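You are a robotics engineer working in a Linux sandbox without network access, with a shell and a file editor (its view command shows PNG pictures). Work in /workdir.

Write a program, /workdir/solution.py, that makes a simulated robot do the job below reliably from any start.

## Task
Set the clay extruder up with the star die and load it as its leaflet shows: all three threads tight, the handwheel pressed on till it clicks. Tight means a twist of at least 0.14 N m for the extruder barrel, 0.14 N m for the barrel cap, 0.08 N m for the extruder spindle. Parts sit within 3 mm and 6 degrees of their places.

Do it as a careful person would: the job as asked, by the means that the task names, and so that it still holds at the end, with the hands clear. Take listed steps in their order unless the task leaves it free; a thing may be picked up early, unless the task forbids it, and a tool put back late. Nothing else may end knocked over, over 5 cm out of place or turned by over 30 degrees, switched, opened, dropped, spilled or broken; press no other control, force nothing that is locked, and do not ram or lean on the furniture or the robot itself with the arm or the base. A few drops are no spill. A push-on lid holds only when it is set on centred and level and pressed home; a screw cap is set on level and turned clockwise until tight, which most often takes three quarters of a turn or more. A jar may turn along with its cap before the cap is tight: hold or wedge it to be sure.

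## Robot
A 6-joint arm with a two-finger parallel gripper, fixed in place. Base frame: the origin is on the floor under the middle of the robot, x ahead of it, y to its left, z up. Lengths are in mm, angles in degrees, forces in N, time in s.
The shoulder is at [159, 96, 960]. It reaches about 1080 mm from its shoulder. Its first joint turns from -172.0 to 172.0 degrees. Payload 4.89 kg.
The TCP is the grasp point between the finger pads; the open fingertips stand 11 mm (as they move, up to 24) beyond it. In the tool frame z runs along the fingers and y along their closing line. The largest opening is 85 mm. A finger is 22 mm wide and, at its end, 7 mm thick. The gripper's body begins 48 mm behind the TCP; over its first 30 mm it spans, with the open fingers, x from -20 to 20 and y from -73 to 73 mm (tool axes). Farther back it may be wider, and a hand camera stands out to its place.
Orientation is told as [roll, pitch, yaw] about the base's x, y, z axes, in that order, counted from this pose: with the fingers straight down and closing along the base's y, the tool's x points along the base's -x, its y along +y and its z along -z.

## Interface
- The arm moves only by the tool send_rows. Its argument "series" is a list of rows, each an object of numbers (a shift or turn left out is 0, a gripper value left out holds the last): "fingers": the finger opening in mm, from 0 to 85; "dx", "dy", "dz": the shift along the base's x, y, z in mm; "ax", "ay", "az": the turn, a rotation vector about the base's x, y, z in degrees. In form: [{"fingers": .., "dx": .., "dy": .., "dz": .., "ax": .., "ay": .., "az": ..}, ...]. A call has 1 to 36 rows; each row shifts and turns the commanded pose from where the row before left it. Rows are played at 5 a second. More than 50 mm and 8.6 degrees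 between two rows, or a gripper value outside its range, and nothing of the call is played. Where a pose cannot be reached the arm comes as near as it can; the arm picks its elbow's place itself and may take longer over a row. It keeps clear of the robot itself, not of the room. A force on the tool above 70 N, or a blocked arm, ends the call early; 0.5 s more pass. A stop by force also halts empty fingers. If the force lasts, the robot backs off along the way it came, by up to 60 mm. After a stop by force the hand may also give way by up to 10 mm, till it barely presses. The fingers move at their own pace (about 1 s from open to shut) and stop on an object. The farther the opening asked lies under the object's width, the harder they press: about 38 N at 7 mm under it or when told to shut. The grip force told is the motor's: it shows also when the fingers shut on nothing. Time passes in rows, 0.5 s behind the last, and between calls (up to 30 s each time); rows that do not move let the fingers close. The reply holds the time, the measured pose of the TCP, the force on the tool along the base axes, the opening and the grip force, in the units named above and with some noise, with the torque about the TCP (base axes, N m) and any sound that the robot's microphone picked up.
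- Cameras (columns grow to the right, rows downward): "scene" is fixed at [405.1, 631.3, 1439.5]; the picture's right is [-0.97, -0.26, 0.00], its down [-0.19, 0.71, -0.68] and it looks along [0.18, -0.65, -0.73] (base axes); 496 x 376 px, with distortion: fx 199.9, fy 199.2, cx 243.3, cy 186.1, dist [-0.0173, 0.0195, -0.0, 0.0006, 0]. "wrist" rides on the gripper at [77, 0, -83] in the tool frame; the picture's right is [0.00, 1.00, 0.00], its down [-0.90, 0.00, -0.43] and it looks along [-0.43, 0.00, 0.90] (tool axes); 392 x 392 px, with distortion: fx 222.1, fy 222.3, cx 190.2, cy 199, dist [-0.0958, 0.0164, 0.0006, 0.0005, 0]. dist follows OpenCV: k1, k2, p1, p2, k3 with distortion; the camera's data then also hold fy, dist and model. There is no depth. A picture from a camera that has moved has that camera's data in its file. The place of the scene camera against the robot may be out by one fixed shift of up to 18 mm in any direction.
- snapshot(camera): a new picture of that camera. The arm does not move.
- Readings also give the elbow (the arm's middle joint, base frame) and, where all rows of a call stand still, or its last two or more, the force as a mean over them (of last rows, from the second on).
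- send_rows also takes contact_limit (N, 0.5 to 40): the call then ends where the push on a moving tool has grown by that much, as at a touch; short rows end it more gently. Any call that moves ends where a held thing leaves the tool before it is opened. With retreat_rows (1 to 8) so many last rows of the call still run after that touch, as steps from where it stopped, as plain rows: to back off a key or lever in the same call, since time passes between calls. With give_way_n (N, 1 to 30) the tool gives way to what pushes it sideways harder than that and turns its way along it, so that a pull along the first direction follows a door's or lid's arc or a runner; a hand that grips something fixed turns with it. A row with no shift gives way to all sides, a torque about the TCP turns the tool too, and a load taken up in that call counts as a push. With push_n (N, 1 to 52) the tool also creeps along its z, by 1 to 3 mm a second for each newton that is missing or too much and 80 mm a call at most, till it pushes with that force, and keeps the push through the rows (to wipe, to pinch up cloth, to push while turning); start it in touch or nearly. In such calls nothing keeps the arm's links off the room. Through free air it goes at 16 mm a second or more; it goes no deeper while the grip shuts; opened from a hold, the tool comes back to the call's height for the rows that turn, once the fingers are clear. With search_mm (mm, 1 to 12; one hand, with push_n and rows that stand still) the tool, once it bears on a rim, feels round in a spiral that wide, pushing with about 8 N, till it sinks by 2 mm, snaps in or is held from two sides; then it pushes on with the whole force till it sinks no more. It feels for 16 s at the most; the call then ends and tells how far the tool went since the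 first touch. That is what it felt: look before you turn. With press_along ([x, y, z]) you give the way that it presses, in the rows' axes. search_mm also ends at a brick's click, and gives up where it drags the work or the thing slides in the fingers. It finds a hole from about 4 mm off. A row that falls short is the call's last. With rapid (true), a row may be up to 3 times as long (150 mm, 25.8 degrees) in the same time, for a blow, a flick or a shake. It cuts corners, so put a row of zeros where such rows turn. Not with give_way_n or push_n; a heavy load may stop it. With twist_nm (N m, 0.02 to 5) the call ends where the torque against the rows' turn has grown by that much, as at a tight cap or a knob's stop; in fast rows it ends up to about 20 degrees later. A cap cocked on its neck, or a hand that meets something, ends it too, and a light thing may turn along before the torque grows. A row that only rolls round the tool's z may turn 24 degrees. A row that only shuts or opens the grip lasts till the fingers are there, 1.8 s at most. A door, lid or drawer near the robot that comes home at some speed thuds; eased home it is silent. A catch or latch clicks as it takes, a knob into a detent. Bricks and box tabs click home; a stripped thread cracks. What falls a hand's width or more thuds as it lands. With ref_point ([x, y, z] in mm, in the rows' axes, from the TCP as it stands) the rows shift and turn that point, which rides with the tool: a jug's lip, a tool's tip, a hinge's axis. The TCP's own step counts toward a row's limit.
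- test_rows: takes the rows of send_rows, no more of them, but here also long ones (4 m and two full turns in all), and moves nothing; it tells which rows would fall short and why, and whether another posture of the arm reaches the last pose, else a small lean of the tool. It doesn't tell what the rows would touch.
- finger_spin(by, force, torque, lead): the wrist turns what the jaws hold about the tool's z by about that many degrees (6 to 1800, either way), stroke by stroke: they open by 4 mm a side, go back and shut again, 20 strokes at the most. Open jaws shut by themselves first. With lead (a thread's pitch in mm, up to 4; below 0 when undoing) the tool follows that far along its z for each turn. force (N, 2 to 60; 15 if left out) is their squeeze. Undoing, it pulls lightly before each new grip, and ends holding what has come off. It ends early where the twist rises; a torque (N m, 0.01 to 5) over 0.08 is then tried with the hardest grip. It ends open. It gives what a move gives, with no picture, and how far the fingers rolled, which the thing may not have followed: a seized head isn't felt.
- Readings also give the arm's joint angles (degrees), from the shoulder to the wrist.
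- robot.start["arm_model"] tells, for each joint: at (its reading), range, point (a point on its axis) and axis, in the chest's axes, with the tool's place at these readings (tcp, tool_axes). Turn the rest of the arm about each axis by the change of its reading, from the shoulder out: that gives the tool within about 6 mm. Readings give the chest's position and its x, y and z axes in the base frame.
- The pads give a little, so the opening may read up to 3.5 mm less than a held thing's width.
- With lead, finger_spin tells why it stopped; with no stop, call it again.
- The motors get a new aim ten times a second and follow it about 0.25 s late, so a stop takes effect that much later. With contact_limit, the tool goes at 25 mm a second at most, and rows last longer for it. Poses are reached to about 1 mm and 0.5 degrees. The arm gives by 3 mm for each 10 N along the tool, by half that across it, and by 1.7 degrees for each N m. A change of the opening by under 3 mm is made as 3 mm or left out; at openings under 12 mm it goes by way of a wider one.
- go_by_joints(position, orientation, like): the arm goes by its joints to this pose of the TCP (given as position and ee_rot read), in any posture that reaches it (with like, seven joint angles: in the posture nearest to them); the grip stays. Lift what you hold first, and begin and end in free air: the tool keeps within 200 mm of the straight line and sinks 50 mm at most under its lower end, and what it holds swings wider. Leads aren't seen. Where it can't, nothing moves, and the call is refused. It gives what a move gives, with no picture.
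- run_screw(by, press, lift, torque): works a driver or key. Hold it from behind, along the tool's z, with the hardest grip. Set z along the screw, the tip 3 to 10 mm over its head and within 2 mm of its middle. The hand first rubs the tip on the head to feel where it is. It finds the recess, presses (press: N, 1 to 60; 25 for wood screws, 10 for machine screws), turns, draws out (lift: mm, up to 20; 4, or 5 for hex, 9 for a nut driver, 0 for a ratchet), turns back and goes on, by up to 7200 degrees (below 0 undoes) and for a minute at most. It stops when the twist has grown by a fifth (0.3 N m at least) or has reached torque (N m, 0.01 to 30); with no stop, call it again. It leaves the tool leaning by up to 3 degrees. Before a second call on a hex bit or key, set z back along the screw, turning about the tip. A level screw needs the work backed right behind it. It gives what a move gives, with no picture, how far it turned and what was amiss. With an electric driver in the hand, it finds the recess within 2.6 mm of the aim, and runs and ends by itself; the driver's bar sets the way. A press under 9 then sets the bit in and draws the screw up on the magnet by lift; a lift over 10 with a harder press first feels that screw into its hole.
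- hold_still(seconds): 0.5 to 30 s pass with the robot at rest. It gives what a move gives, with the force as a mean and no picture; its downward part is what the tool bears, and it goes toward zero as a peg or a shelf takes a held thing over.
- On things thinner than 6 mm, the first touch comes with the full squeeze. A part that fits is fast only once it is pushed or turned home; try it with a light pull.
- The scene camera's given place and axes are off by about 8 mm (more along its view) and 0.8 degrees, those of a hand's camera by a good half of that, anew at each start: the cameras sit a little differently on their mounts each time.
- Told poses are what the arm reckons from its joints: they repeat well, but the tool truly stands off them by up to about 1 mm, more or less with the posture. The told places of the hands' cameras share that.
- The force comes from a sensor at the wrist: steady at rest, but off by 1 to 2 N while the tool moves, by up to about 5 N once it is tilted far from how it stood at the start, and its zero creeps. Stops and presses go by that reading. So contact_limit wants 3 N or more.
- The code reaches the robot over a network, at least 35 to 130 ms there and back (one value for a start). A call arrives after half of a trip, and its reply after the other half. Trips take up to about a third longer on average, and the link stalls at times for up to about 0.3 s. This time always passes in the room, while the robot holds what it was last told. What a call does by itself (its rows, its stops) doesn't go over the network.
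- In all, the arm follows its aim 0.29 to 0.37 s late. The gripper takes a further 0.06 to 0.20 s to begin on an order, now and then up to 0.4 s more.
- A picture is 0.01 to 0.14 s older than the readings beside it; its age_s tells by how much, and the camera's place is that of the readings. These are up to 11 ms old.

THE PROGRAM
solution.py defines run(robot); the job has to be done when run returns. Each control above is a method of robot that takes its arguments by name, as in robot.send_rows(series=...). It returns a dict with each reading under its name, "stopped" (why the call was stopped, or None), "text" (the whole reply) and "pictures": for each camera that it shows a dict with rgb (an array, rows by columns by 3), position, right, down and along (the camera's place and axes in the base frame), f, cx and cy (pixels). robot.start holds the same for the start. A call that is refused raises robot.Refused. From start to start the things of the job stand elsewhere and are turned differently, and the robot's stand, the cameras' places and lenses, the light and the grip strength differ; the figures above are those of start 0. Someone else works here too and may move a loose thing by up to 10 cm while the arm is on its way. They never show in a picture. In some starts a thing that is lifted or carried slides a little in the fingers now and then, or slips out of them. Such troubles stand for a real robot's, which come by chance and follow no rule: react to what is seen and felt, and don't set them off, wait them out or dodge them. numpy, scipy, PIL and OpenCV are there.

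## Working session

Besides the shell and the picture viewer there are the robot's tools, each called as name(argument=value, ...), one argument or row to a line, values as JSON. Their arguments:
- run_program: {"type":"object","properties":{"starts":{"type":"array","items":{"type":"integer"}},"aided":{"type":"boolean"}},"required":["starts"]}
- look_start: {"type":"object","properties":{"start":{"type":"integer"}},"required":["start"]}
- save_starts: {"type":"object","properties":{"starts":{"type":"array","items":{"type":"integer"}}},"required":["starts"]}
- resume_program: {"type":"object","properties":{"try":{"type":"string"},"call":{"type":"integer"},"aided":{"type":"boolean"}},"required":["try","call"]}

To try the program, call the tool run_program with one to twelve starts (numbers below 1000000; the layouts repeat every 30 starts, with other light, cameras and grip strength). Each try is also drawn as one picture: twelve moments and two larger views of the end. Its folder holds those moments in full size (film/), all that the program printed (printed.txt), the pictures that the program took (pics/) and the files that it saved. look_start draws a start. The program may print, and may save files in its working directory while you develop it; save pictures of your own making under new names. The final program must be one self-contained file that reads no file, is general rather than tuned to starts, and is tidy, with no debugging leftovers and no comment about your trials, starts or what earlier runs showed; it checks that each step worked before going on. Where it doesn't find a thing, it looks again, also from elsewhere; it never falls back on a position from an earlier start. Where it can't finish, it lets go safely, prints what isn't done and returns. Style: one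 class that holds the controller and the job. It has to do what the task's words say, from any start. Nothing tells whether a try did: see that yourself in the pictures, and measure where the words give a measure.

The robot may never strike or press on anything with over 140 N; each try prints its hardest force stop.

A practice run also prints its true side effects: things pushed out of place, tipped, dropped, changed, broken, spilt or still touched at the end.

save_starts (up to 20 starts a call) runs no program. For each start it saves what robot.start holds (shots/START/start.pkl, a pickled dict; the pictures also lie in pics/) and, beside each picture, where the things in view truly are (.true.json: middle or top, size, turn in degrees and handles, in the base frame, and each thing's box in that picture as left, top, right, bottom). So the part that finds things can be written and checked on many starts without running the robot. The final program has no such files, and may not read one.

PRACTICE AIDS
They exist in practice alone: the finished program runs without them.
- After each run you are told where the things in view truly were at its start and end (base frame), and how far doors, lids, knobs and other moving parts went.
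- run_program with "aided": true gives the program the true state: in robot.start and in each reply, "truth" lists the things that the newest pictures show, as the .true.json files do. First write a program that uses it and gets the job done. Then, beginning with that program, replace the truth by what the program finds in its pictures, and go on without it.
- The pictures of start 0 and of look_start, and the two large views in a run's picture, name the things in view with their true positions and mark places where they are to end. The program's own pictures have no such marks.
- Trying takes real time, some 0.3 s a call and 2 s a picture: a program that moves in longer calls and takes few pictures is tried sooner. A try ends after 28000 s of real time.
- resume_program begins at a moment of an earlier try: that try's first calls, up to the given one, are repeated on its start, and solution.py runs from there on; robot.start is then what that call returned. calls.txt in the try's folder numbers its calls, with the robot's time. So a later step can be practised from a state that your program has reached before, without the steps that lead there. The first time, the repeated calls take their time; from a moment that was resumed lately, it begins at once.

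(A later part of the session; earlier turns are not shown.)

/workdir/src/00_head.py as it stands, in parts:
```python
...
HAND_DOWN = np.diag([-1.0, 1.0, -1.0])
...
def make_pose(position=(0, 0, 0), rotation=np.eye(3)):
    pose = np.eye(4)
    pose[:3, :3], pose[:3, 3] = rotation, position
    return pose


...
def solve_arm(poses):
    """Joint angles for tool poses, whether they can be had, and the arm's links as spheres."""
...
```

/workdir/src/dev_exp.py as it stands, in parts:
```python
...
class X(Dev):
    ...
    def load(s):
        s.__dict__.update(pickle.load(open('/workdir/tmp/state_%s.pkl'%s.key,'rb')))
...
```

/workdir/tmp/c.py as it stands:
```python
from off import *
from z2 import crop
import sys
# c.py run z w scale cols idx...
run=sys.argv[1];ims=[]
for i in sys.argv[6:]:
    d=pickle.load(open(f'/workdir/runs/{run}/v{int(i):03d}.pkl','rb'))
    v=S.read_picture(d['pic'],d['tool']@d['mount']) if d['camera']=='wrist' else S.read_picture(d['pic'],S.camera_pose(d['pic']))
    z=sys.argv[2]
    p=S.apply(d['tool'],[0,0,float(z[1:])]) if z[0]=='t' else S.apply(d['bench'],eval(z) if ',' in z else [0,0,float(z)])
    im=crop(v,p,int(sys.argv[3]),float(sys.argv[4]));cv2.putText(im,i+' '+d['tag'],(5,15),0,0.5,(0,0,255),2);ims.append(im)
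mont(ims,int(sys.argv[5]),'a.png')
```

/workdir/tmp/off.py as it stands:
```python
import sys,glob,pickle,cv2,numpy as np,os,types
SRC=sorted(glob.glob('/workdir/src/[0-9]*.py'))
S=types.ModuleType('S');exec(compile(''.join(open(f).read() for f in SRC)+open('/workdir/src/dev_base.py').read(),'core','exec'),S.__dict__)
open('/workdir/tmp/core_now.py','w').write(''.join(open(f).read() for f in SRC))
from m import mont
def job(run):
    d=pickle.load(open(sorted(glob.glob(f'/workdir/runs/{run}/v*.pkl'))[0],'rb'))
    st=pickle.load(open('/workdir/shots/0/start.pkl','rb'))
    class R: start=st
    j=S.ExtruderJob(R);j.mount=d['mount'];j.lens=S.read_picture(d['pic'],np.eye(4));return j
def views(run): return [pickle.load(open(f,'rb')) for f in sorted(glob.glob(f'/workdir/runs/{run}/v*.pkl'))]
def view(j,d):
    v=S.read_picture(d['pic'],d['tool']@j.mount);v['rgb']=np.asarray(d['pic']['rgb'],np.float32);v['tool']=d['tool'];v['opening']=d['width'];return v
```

```bash
cd /workdir/runs; for r in 015 016 018 020 021 022; do echo == $r; tail -n 22 ${r}_start30/solution.py | sed -n '/^def run/,$p'; grep -v '^$' ${r}_start30/printed.txt | cut -c1-250 | sed 's/mean force: \[[^]]*\]//' | grep -v "^pick\|fit \|held\|settle" | head -16; done 2>&1 | head -120
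```

```text
== 015
def run(robot):
    j=X(robot); j.key='c'; j.load(); j.st('start')
    j.move(shifted(j.aim,-UP*40),1.2,contact_limit=4); j.st('down'); j.look(); j.tr('barrel','seal','die')
    j.send([{}]*5,push_n=8); j.st('push')
    for k in range(4):
        s=j.send([{'az':-10}]*4+[{}]*2,push_n=8,twist_nm=0.2); j.st('turn')
        if s: break
    j.look(); j.tr('barrel','seal','die')
    j.st('spin',robot.finger_spin(by=720,force=30,torque=0.2,lead=1.5))
    j.look(); j.tr('barrel','seal','die')
   start tcp [ -0.6  -0.2 163.6] foot [-0.4  0.4 81. ] [0.2, -0.1, 0.0] F [0.6, -0.3, -1.9] T [0.03, 0.09, 0.02] w 31.5 g 38.9 t 281.6 taken
   down tcp [ -0.6  -0.7 137. ] foot [-0.3 -0.2 54.4] [0.1, -0.1, 0.0] F [-0.2, -0.2, -0.6] T [-0.02, 0.07, 0.02] w 31.5 g 39.1 t 287.1 stopped in row 24: the force on the tool changed by as much as was asked; the commanded pose now lies on the row's
   truth star die [-0.2  0.  59. ] yaw 30.0 tilt 0 [793.0, 806.0]
   truth nylon seal [-0.2  0.  68. ] yaw 170.0 tilt 0 [803.0, 812.0]
   truth extruder barrel [ -0.2   0.  100. ] yaw -179.0 tilt 0 [795.0, 885.0]
   push tcp [ -0.6  -0.7 137. ] foot [-0.3 -0.2 54.4] [0.1, -0.1, -0.1] F [-1.2, -0.5, 6.1] T [0.01, 0.15, 0.01] w 31.5 g 38.6 t 289.0 
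   turn tcp [ -1.   -0.1 137.2] foot [-0.6  0.1 54.6] [0.1, 0.0, -39.7] F [-4.5, 1.4, 6.0] T [-0.03, -0.01, 0.06] w 31.5 g 38.8 t 291.0 
   turn tcp [ -0.9   0.5 137.1] foot [-0.5  0.3 54.5] [0.1, 0.0, -79.8] F [0.3, 2.1, 7.6] T [-0.01, 0.1, 0.04] w 31.5 g 39.0 t 293.0 
   turn tcp [ -0.5   0.7 136.7] foot [-0.2  0.4 54.1] [0.1, 0.0, -119.7] F [1.6, 2.5, 5.5] T [-0.05, 0.14, 0.04] w 31.5 g 38.4 t 295.0 
   turn tcp [  0.2   0.7 136.5] foot [ 0.1  0.2 53.9] [0.1, 0.0, -159.7] F [4.2, 0.1, 5.9] T [0.06, 0.19, 0.05] w 31.5 g 39.2 t 296.9 
   truth star die [-0.2  0.  59. ] yaw 30.0 tilt 0 [793.0, 806.0]
   truth nylon seal [-0.2  0.  68. ] yaw 170.0 tilt 0 [803.0, 812.0]
   truth extruder barrel [-0.2  0.  99. ] yaw 22.0 tilt 0 [794.0, 884.0]
   spin tcp [ -0.5  -0.5 135.1] foot [ 0.5 -1.2 52.5] [-0.8, 0.4, 20.6] F [0.8, -0.8, -0.8] T [0.11, 0.11, -0.01] w 47.5 g 0.0 t 362.2  fingers rolled: 720.0 strokes: 6
   truth star die [-0.2  0.  59. ] yaw 30.0 tilt 0 [793.0, 806.0]
   truth nylon seal [-0.2  0.  68. ] yaw 170.0 tilt 0 [803.0, 812.0]
== 016
def run(robot):
    j=X(robot); j.key='c'; j.load(); j.st('start')
    j.st('spin',robot.finger_spin(by=1440,force=30,torque=0.2,lead=1.5))
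    j.look(); j.tr('barrel','seal','die')
    j.aim=j.tool; j.set_fingers(15); j.st('grip')
    for k in range(10):
        s=j.send([{'az':-2}]*2+[{}]*4); j.st('turn')
        if abs(j.state['torque'][2])>0.3: break
    j.look(); j.tr('barrel','seal','die')
    j.release(20,50); j.key='d'; j.stack_top=141; j.save()
   start tcp [ -0.3  -0.7 134.9] foot [ 0.7 -1.3 52.3] [-0.8, 0.4, 20.6] F [0.6, -0.8, -0.9] T [0.1, 0.07, -0.01] w 47.5 g 0.1 t 362.3 taken
   spin tcp [ -0.2  -0.3 134.6] foot [ 0.2 -0.5 52. ] [-0.3, 0.2, -1.0] F [0.8, -0.5, -0.7] T [0.06, 0.11, -0.01] w 47.2 g 0.1 t 390.4  fingers rolled: 191.0 strokes: 4 stopped: the twist at the wrist rose to the torqu
   truth star die [-0.2  0.  59. ] yaw 30.0 tilt 0 [793.0, 806.0]
   truth nylon seal [-0.2  0.  68. ] yaw 170.0 tilt 0 [803.0, 812.0]
   truth extruder barrel [-0.2  0.  95. ] yaw -170.0 tilt 0 [790.0, 880.0]
   grip tcp [ -0.2  -0.3 134.6] foot [ 0.2 -0.5 52. ] [-0.3, 0.2, -1.0] F [0.9, -0.9, -0.6] T [0.12, 0.11, -0.01] w 30.8 g 39.1 t 392.1 
   turn tcp [ -0.3  -0.4 134.6] foot [-0.1 -0.6 52. ] [-0.2, 0.3, -4.2] F [0.8, -0.5, -0.4] T [0.11, 0.15, 0.21] w 30.8 g 38.9 t 394.1 
   turn tcp [ -0.2  -0.3 134.6] foot [-0.2 -0.6 52. ] [-0.2, 0.4, -8.3] F [1.0, -1.3, -1.1] T [0.29, 0.05, 0.22] w 30.8 g 39.0 t 396.1 
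   turn tcp [ -0.2  -0.3 134.6] foot [-0.4 -0.6 52. ] [-0.1, 0.5, -12.0] F [1.7, -1.0, -0.4] T [0.17, 0.26, 0.52] w 30.8 g 39.0 t 398.1 
   truth star die [-0.2  0.  59. ] yaw 30.0 tilt 0 [793.0, 806.0]
   truth nylon seal [-0.2  0.  68. ] yaw 170.0 tilt 0 [803.0, 812.0]
   truth extruder barrel [-0.2  0.  95. ] yaw -179.0 tilt 0 [790.0, 880.0]
   open foot [-0.49 -0.67 52.  ] F [0.8, -0.9, -0.8] T [0.11, 0.1, 0.02] w 50.8 
   truth extruder barrel [-0.2  0.  95. ] yaw -179.0 tilt 0 [790.0, 880.0]
== 018
def run(robot):
    j=X(robot); j.key='f'; j.load(); j.aim=j.tool
    j.send([{'az':a} for a in (8,8,-8,-8,-8,-8,-8,-8,-8,-8,0,0)],push_n=6); j.st('twist')
    j.st('spin',robot.finger_spin(by=1800,force=30,torque=0.2,lead=1.5))
    j.look(); j.tr('barrel','cap')
    j.aim=j.tool; j.set_fingers(25); j.st('grip')
    for k in range(10):
        s=j.send([{'az':-1.5}]+[{}]*3); print('     ',j.state['ee_rot'][2],j.state['torque'][2])
        if abs(j.state['torque'][2])>0.27: break
    j.release(20,50); j.tr('barrel'); j.key='g'; j.stack_top=152; j.save()
    j.pick_lying('spindle',46.5,45)
    T=j.over(apply(j.bench,[150,10,37]),up=6); j.settle(T); j.look(); j.tr('spindle')
    j.move(shifted(j.aim,-UP*45),1.2,contact_limit=4); j.st('down'); j.look(); j.tr('spindle'); j.key='h'; j.save()
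   twist tcp [ -0.5  -0.2 161. ] foot [  0.   -0.2 134.4] [-0.1, 0.2, -47.8] F [2.1, 2.0, 4.5] T [0.03, 0.25, 0.05] w 40.8 g 39.1 t 566.9 
   spin tcp [ -0.1  -0.5 158.5] foot [ -0.4  -1.1 131.9] [-0.5, 0.0, -147.4] F [1.7, -0.4, -1.5] T [0.03, 0.24, 0.0] w 60.8 g 0.0 t 638.2  fingers rolled: 1000.0 strokes: 7
   truth extruder barrel [-0.2  0.  95. ] yaw -170.0 tilt 0 [790.0, 880.0]
   truth barrel cap [ -0.2   0.  140. ] yaw -161.0 tilt 0 [870.0, 890.0]
   grip tcp [ -0.1  -0.5 158.6] foot [ -0.4  -1.1 132. ] [-0.5, 0.0, -147.4] F [1.7, -0.4, -1.5] T [0.01, 0.24, 0.0] w 40.8 g 38.7 t 640.0 
      -148.8 0.11
      -150.1 0.12
      -151.6 0.15
      -153.1 0.14
      -154.6 0.17
      -156.2 0.18
      -157.4 0.19
      -159.1 0.21
      -160.2 0.22
      -161.9 0.23
   open foot [ -0.66  -1.01 132.  ] F [1.0, -0.2, -0.9] T [0.01, 0.14, 0.01] w 60.8 
== 020
def run(robot):
    j=X(robot); j.key='f'; j.load(); j.aim=j.tool
    j.release(20,50); j.stack_top=152; j.sync('spindle')
    j.pick_lying('spindle',46.5,45)
    T=j.over(apply(j.bench,[150,10,37]),up=6); j.settle(T); j.look(); j.tr('spindle')
    j.move(shifted(j.aim,-UP*45),1.2,contact_limit=4); j.st('down'); j.look(); j.tr('spindle')
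    j.release(16,40); j.sync('spindle'); j.key='h'; j.save()
    j.pick('spindle',squeeze=12,fine=False); j.move(shifted(j.aim,UP*15)); j.tr('spindle')
    T=j.over(j.seat(150),up=6); j.settle(T); j.look()
    j.move(shifted(j.aim,-UP*35),1,contact_limit=4); j.st('down'); j.look(); j.tr('spindle'); j.key='i'; j.save()
   open foot [  0.36  -0.49 132.4 ] F [1.4, 0.0, -1.7] T [-0.02, 0.19, 0.01] w 62.0 
   truth barrel cap [ -0.2   0.  140. ] yaw 167.0 tilt 0 [870.0, 890.0]
  option 103 45 14.4
  option -77 -45 14.4
   grip tcp [  12.4 -116.9   27.2] foot  [0.1, -45.0, 102.9] F [0.8, -0.3, -2.7] T [0.33, 0.09, -0.02] w 25.5 g 39.0 t 757.4 
   truth extruder spindle [  -4.4 -106.    63. ] yaw 13.0 tilt 90 [789.0, 816.0]
   lifted tcp [  12.3 -117.1   77. ] foot [-31.6 -89.8  62.8] [0.2, -45.0, 102.9] F [0.1, -0.1, -4.1] T [0.33, 0.08, -0.05] w 25.5 g 38.8 t 759.7 
over 50 -45.0 28.0
   over foot [150.54  10.35  43.46] F [1.8, -0.3, -2.5] T [-0.16, 0.21, -0.11] w 25.5 
   truth extruder spindle [149.   10.6  75. ] yaw 49.0 tilt 1 [784.0, 847.0]
   down tcp [148.7  23.8  61.1] foot [150.1   9.6   9.4] [-0.2, 45.1, 49.8] F [1.6, -0.3, -1.0] T [-0.11, 0.18, -0.09] w 25.5 g 38.8 t 779.3 stopped in row 32: the force on the tool changed by as much as was asked; the commanded pose now lies on the 
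   truth extruder spindle [149.7   9.9  42. ] yaw 49.0 tilt 0 [750.0, 813.0]
   open foot [150.11   9.57   9.36] F [1.5, -0.5, -1.4] T [-0.11, 0.17, -0.1] w 41.5 
   truth extruder spindle [149.7   9.9  34. ] yaw 48.0 tilt 0 [743.0, 806.0]
   grip t 796.0 p [810.9, 33.1, 807.8] e [0.0, -0.3, 0.0] F [1.7, -0.4, -0.7] T [0.08, 0.22, 0.01] w 25.2 g 38.1 stop None | 
   truth extruder spindle [149.   10.6  69. ] yaw 48.0 tilt 1 [778.0, 841.0]
== 021
def run(robot):
    j=X(robot); j.key='i'; j.load(); j.aim=j.tool; j.yaws('start')
    j.send([{'az':a} for a in [-8]*8+[0,0]],push_n=5); j.st('twist'); j.yaws('fwd')
    for k in range(4):
        r=robot.finger_spin(by=900,force=30,torque=0.12,lead=1.5); j.st('spin',r); j.yaws('spin')
        if 'rose' in r['text']: break
    j.aim=j.tool; j.set_fingers(15); j.st('grip')
    for k in range(20):
        s=j.send([{'az':-2}]+[{}]*2); print(j.state['ee_rot'][2],j.state['torque'][2],j.extra()[32:],end='; ')
        if k%5==4: j.yaws('')
```

```bash
cd /workdir; grep -n "seat" src/old/00_head.py src/old/01_vision.py; sed -n '/^def fit_shape/,$p' src/old/01_vision.py; cd tmp; python3 c.py 007_start46 55 60 4 4 6 7 8 9 10 11 12 1; python3 - <<'E'
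import pickle,numpy as np
exec(open('/workdir/src/00_head.py').read())
for s in range(30):
    d=pickle.load(open(f'/workdir/shots/{s}/start.pkl','rb'))
    T=make_pose(d['position'],Rotation.from_euler('xyz',d['ee_rot'],degrees=True).as_matrix()@HAND_DOWN)
    j=solve_arm(T[None])[0][0]; q=np.array(d['joint angles'])
    print(s,d['position'],np.round(j-q[[0,1,3,4,5,6]],1),d['chest position'])
E
```

```text
src/old/00_head.py:5:its axis.  The bench frame has its origin on the table under the stand's seat,
src/old/00_head.py:51:    'seat': [(17.8, 0, 0)],
src/old/01_vision.py:2:OPENINGS = {'seat': 14.0, 'seal': 10.5, 'die': 6.0, 'cap': 4.5, 'barrel': 12.5, 'ribbon die': 7.0, 'hair die': 7.0}
def fit_shape(view, name, place, count, hidden, stages=(2.5, 1.4, 0.9)):
    """Fit a part's faces to a picture.  place maps count numbers (about mm, from zero) to its pose.

    Each face and the background get a smooth colour of their own, so neither
    light nor colour cast need be known.  Returns the pose and the numbers with
    their information matrix, or None where too little of the part shows.
    """
    shape, numbers, information = SHAPES[name], np.zeros(count), None
    for softness in stages:
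        pose = place(numbers)
        corners = project(view, apply(pose, np.vstack([ring(r, h) for r, *ends in shape for h in ends])))
        band = 2.5 * softness + 1
        low, high = np.maximum(corners.min(0) - band, 1).astype(int), np.minimum(corners.max(0) + band + 1, np.array(hidden.shape[::-1]) - 1).astype(int)
        if corners.min() < -1e3 or (high - low).min() < 6:
            return None
        pixels = np.mgrid[low[0]:high[0], low[1]:high[1]].reshape(2, -1).T
        face_list = faces(view, shape, pose)
        distances = face_distances(view, shape, pose, face_list, pixels)
        use = coverage(distances, band / 1.6).max(0) < 0.94
        wanted = use.sum()
        use &= ~hidden[pixels[:, 1], pixels[:, 0]]
        if use.sum() < max(0.3 * wanted, 40):
            return None
        if name in OPENINGS and face_list[-1] == (len(shape) - 1, (2,)):
            use &= hull_distance(project(view, apply(pose, ring(OPENINGS[name], shape[-1][2]))), pixels) > 0.5
        pixels = pixels[use][::1 + use.sum() // 2500]
        extra_blur = np.sqrt(max(softness ** 2 - 0.8, 0.05))
        colours = cv2.GaussianBlur(view['rgb'], (0, 0), extra_blur)[pixels[:, 1], pixels[:, 0]].astype(float)
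        spread = (pixels - pixels.mean(0)) / pixels.std(0).mean()
        smooth = np.c_[np.ones(len(pixels)), spread, spread[:, 0] * spread[:, 1], spread[:, 0] ** 2 - spread[:, 1] ** 2]

        def design(values):
            shares = coverage(face_distances(view, shape, place(values), face_list, pixels), softness)
            return (shares.T[:, :, None] * smooth[:, None, :]).reshape(len(pixels), -1)

        stiffness = np.diag(np.tile([0.02, 1, 1, 3, 3], len(face_list) + 1))
        weight = np.ones((len(pixels), 1))
        for _ in range(8):
            basis = design(numbers)
            solver = np.linalg.solve(basis.T @ (basis * weight) + stiffness, (basis * weight).T)
            paint = solver @ colours
            residual = colours - basis @ paint
            whiten = np.linalg.inv(np.linalg.cholesky(residual.T @ (residual * weight) / weight.sum() + 0.1 * np.eye(3))).T
            residual = residual @ whiten
            weight = 1 / (1 + (residual ** 2).sum(1, keepdims=True) / 9)
            slopes = [(design(numbers + 0.05 * step) - basis) @ paint @ whiten / 0.05 for step in np.eye(count)]
            slopes = np.array([((slope - basis @ (solver @ slope)) * np.sqrt(weight)).ravel() for slope in slopes])
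            information = slopes @ slopes.T + 0.5 * np.eye(count)
            step = np.linalg.solve(information, slopes @ (residual * np.sqrt(weight)).ravel())
            numbers = numbers + 1.3 * step / max(1, np.abs(step).max() / (1.5 * softness))
            if np.abs(step).max() < 0.02 * softness:
                break
    return {'pose': place(numbers), 'numbers': numbers, 'information': information}


def slide(pose):
    """For fit_shape: a pose free to shift in x, y and, with a third number, z."""
    return lambda numbers: shifted(pose, np.r_[numbers, 0][:3])


0 [532.9, -293.4, 1072.6] [ 0.1 -0.  -0.1 -0.1  0.   0.1] [-0.2, 0.1, 960.0]
1 [490.0, 401.3, 1078.7] [ 0.1 -0.  -0.  -0.   0.  -0. ] [0.0, -0.0, 960.1]
2 [389.3, -267.4, 1065.0] [0.  0.  0.1 0.1 0.  0. ] [0.1, -0.1, 960.0]
3 [443.3, -212.3, 1100.2] [-0.   0.  -0.1 -0.1 -0.1 -0. ] [0.1, -0.0, 960.1]
4 [637.8, -26.0, 1015.9] [-0.1 -0.   0.  -0.   0.  -0.1] [-0.1, 0.0, 960.1]
5 [571.6, 302.3, 1074.9] [-0.  -0.   0.   0.1  0.  -0. ] [-0.1, -0.1, 960.1]
6 [390.5, 365.8, 1018.2] [ 0. -0. -0. -0.  0.  0.] [0.2, -0.2, 960.1]
7 [560.3, 1.8, 1037.2] [-0.   0.   0.   0.1  0.  -0. ] [-0.0, -0.0, 960.0]
8 [553.2, 88.8, 1077.8] [-0.  0. -0. -0.  0. -0.] [0.0, -0.1, 960.1]
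9 [478.2, 235.2, 1001.6] [ 0. -0.  0.  0. -0.  0.] [-0.1, -0.0, 959.9]
10 [560.6, 7.3, 1075.7] [-0.  -0.1  0.1  0.1 -0.  -0. ] [0.0, -0.1, 960.1]
11 [424.2, 400.2, 1054.1] [-0.   0.  -0.   0.   0.1  0.1] [-0.0, 0.1, 959.9]
12 [516.7, 351.4, 1057.6] [ 0.   0.1 -0.   0.   0.   0. ] [-0.0, -0.0, 959.8]
13 [318.5, 439.9, 1023.9] [ 0.   0.  -0.  -0.1 -0.  -0.1] [-0.1, 0.1, 960.0]
14 [433.5, 372.9, 1062.3] [ 0.   0.  -0.   0.1  0.   0. ] [-0.1, 0.0, 960.0]
15 [567.5, -257.2, 1095.5] [ 0.1 -0.  -0.  -0.1  0.  -0. ] [0.2, -0.1, 960.1]
16 [450.6, 392.1, 1009.4] [-0.   0.  -0.  -0.1  0.   0.1] [-0.2, -0.1, 960.0]
17 [548.1, -52.5, 1040.6] [ 0. -0. -0.  0.  0.  0.] [-0.1, 0.1, 960.0]
18 [361.6, 373.1, 1076.1] [ 0.  0. -0.  0.  0.  0.] [0.0, 0.1, 960.1]
19 [627.9, -55.0, 1004.0] [-0.  -0.   0.  -0.  -0.1 -0. ] [0.1, 0.1, 960.1]
20 [607.4, 149.5, 1004.8] [ 0. -0.  0.  0.  0.  0.] [-0.1, 0.2, 960.1]
21 [427.2, -314.7, 1014.8] [ 0.  0. -0. -0.  0.  0.] [0.0, -0.2, 959.9]
22 [547.4, 120.8, 1101.3] [ 0.  0. -0.  0.  0.  0.] [-0.0, 0.1, 959.9]
23 [434.8, -168.7, 1070.5] [ 0.  -0.   0.1  0.1  0.  -0.1] [-0.0, 0.0, 959.9]
24 [523.1, 201.8, 1036.4] [-0.   0.   0.  -0.   0.   0.1] [-0.0, -0.3, 959.9]
25 [539.2, -206.4, 1076.9] [0.  0.  0.1 0.1 0.  0. ] [-0.0, -0.1, 960.0]
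26 [424.4, 335.5, 1084.4] [ 0.  -0.1  0.  -0.   0.  -0.1] [-0.0, 0.1, 960.0]
27 [627.6, -33.4, 1102.0] [ 0.   0.   0.  -0.1  0.  -0.1] [0.1, -0.1, 960.0]
28 [338.4, 294.8, 1091.4] [ 0.   0.1 -0.  -0.1  0.  -0.1] [-0.0, 0.0, 960.0]
29 [535.5, 191.3, 1033.9] [-0.  0. -0.  0.  0. -0.] [0.1, 0.1, 959.9]Traceback (most recent call last):
  File "/workdir/tmp/c.py", line 11, in <module>
    im=crop(v,p,int(sys.argv[3]),float(sys.argv[4]));cv2.putText(im,i+' '+d['tag'],(5,15),0,0.5,(0,0,255),2);ims.append(im)
  File "/workdir/tmp/z2.py", line 6, in crop
    im=cv2.getRectSubPix(np.ascontiguousarray(v['rgb'][:,:,::-1]),(2*w+1,2*w+1),(float(c[0]),float(c[1])))
                                              ~^^^^^^^
KeyError: 'rgb'
```

View /workdir/tmp/a.png

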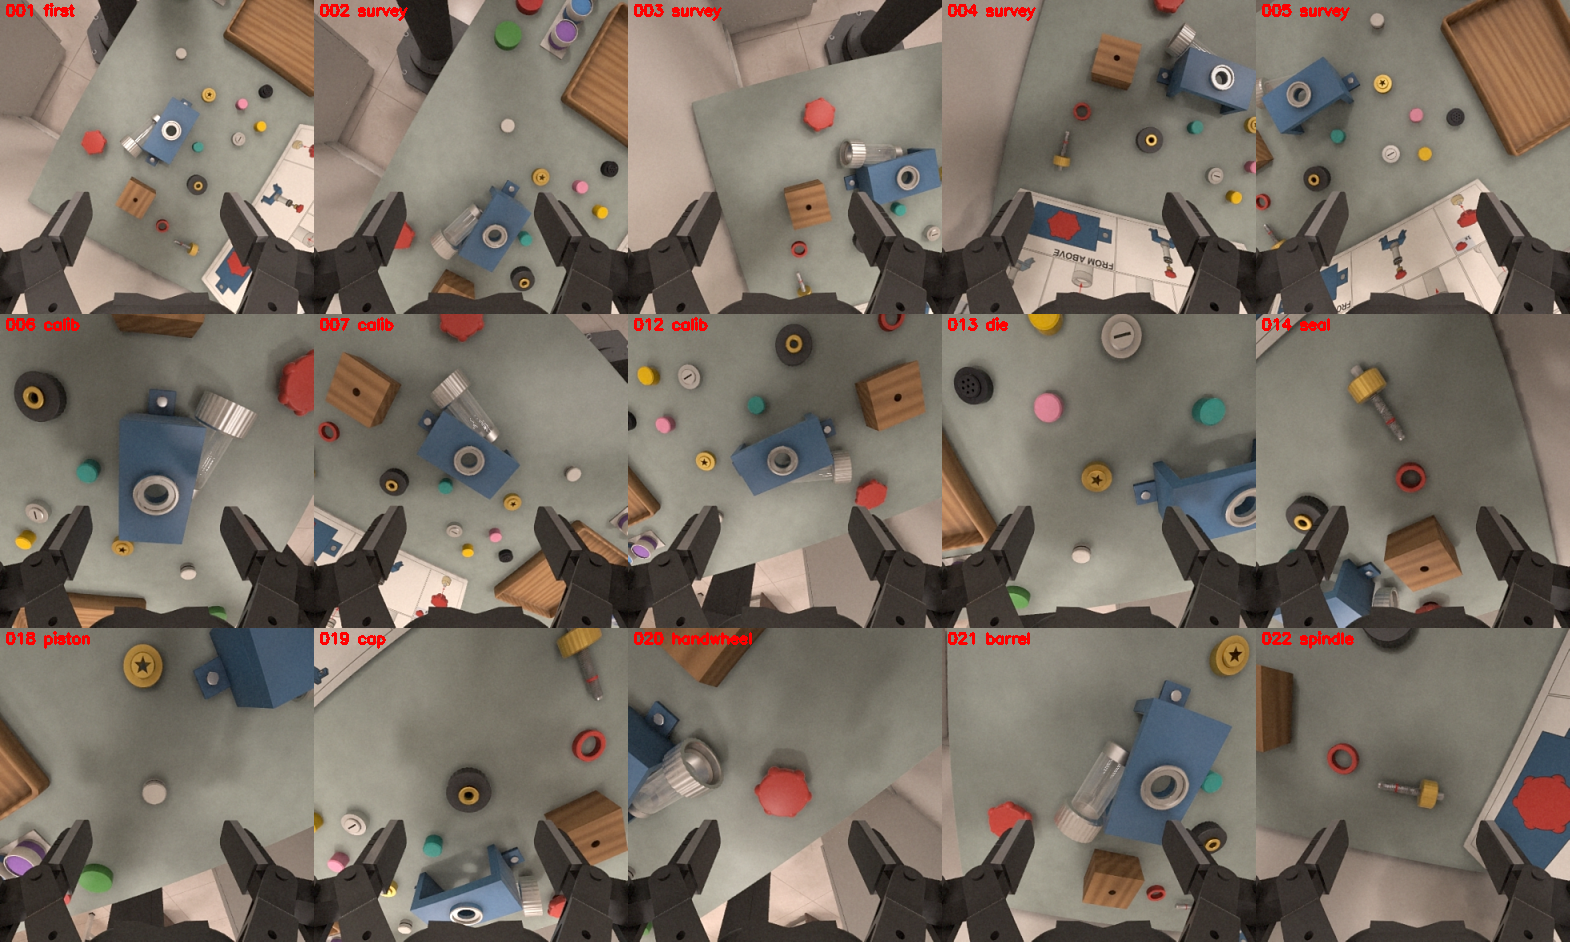

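```bash
cd /workdir/tmp; sed -i "s/^    z=sys.argv\[2\]/    z=sys.argv[2]; v['rgb']=np.asarray(d['pic']['rgb'],np.float32)/" c.py; cat z2.py | head -12; python3 c.py 007_start46 55 45 4 4 6 7 8 9 10 11 12 1
```

```text
from off import *
from t2 import overlay
M=pickle.load(open('mounts.pkl','rb'))
def crop(v,p,w,sc):
    c=S.project(v,p)
    im=cv2.getRectSubPix(np.ascontiguousarray(v['rgb'][:,:,::-1]),(2*w+1,2*w+1),(float(c[0]),float(c[1])))
    return cv2.resize((255*(im/max(np.percentile(im,99.5),90)).clip(0,1)**.8).astype(np.uint8),None,fx=sc,fy=sc,interpolation=cv2.INTER_CUBIC)
if __name__=='__main__':
  ims=[]
  for r in ['007_start30','007_start33','007_start41']:
    j=job(r);j.mount=M[r];D=[d for d in views(r) if d['tag']=='calib']
    for d in (D[0],D[2],D[3],D[4]):
```

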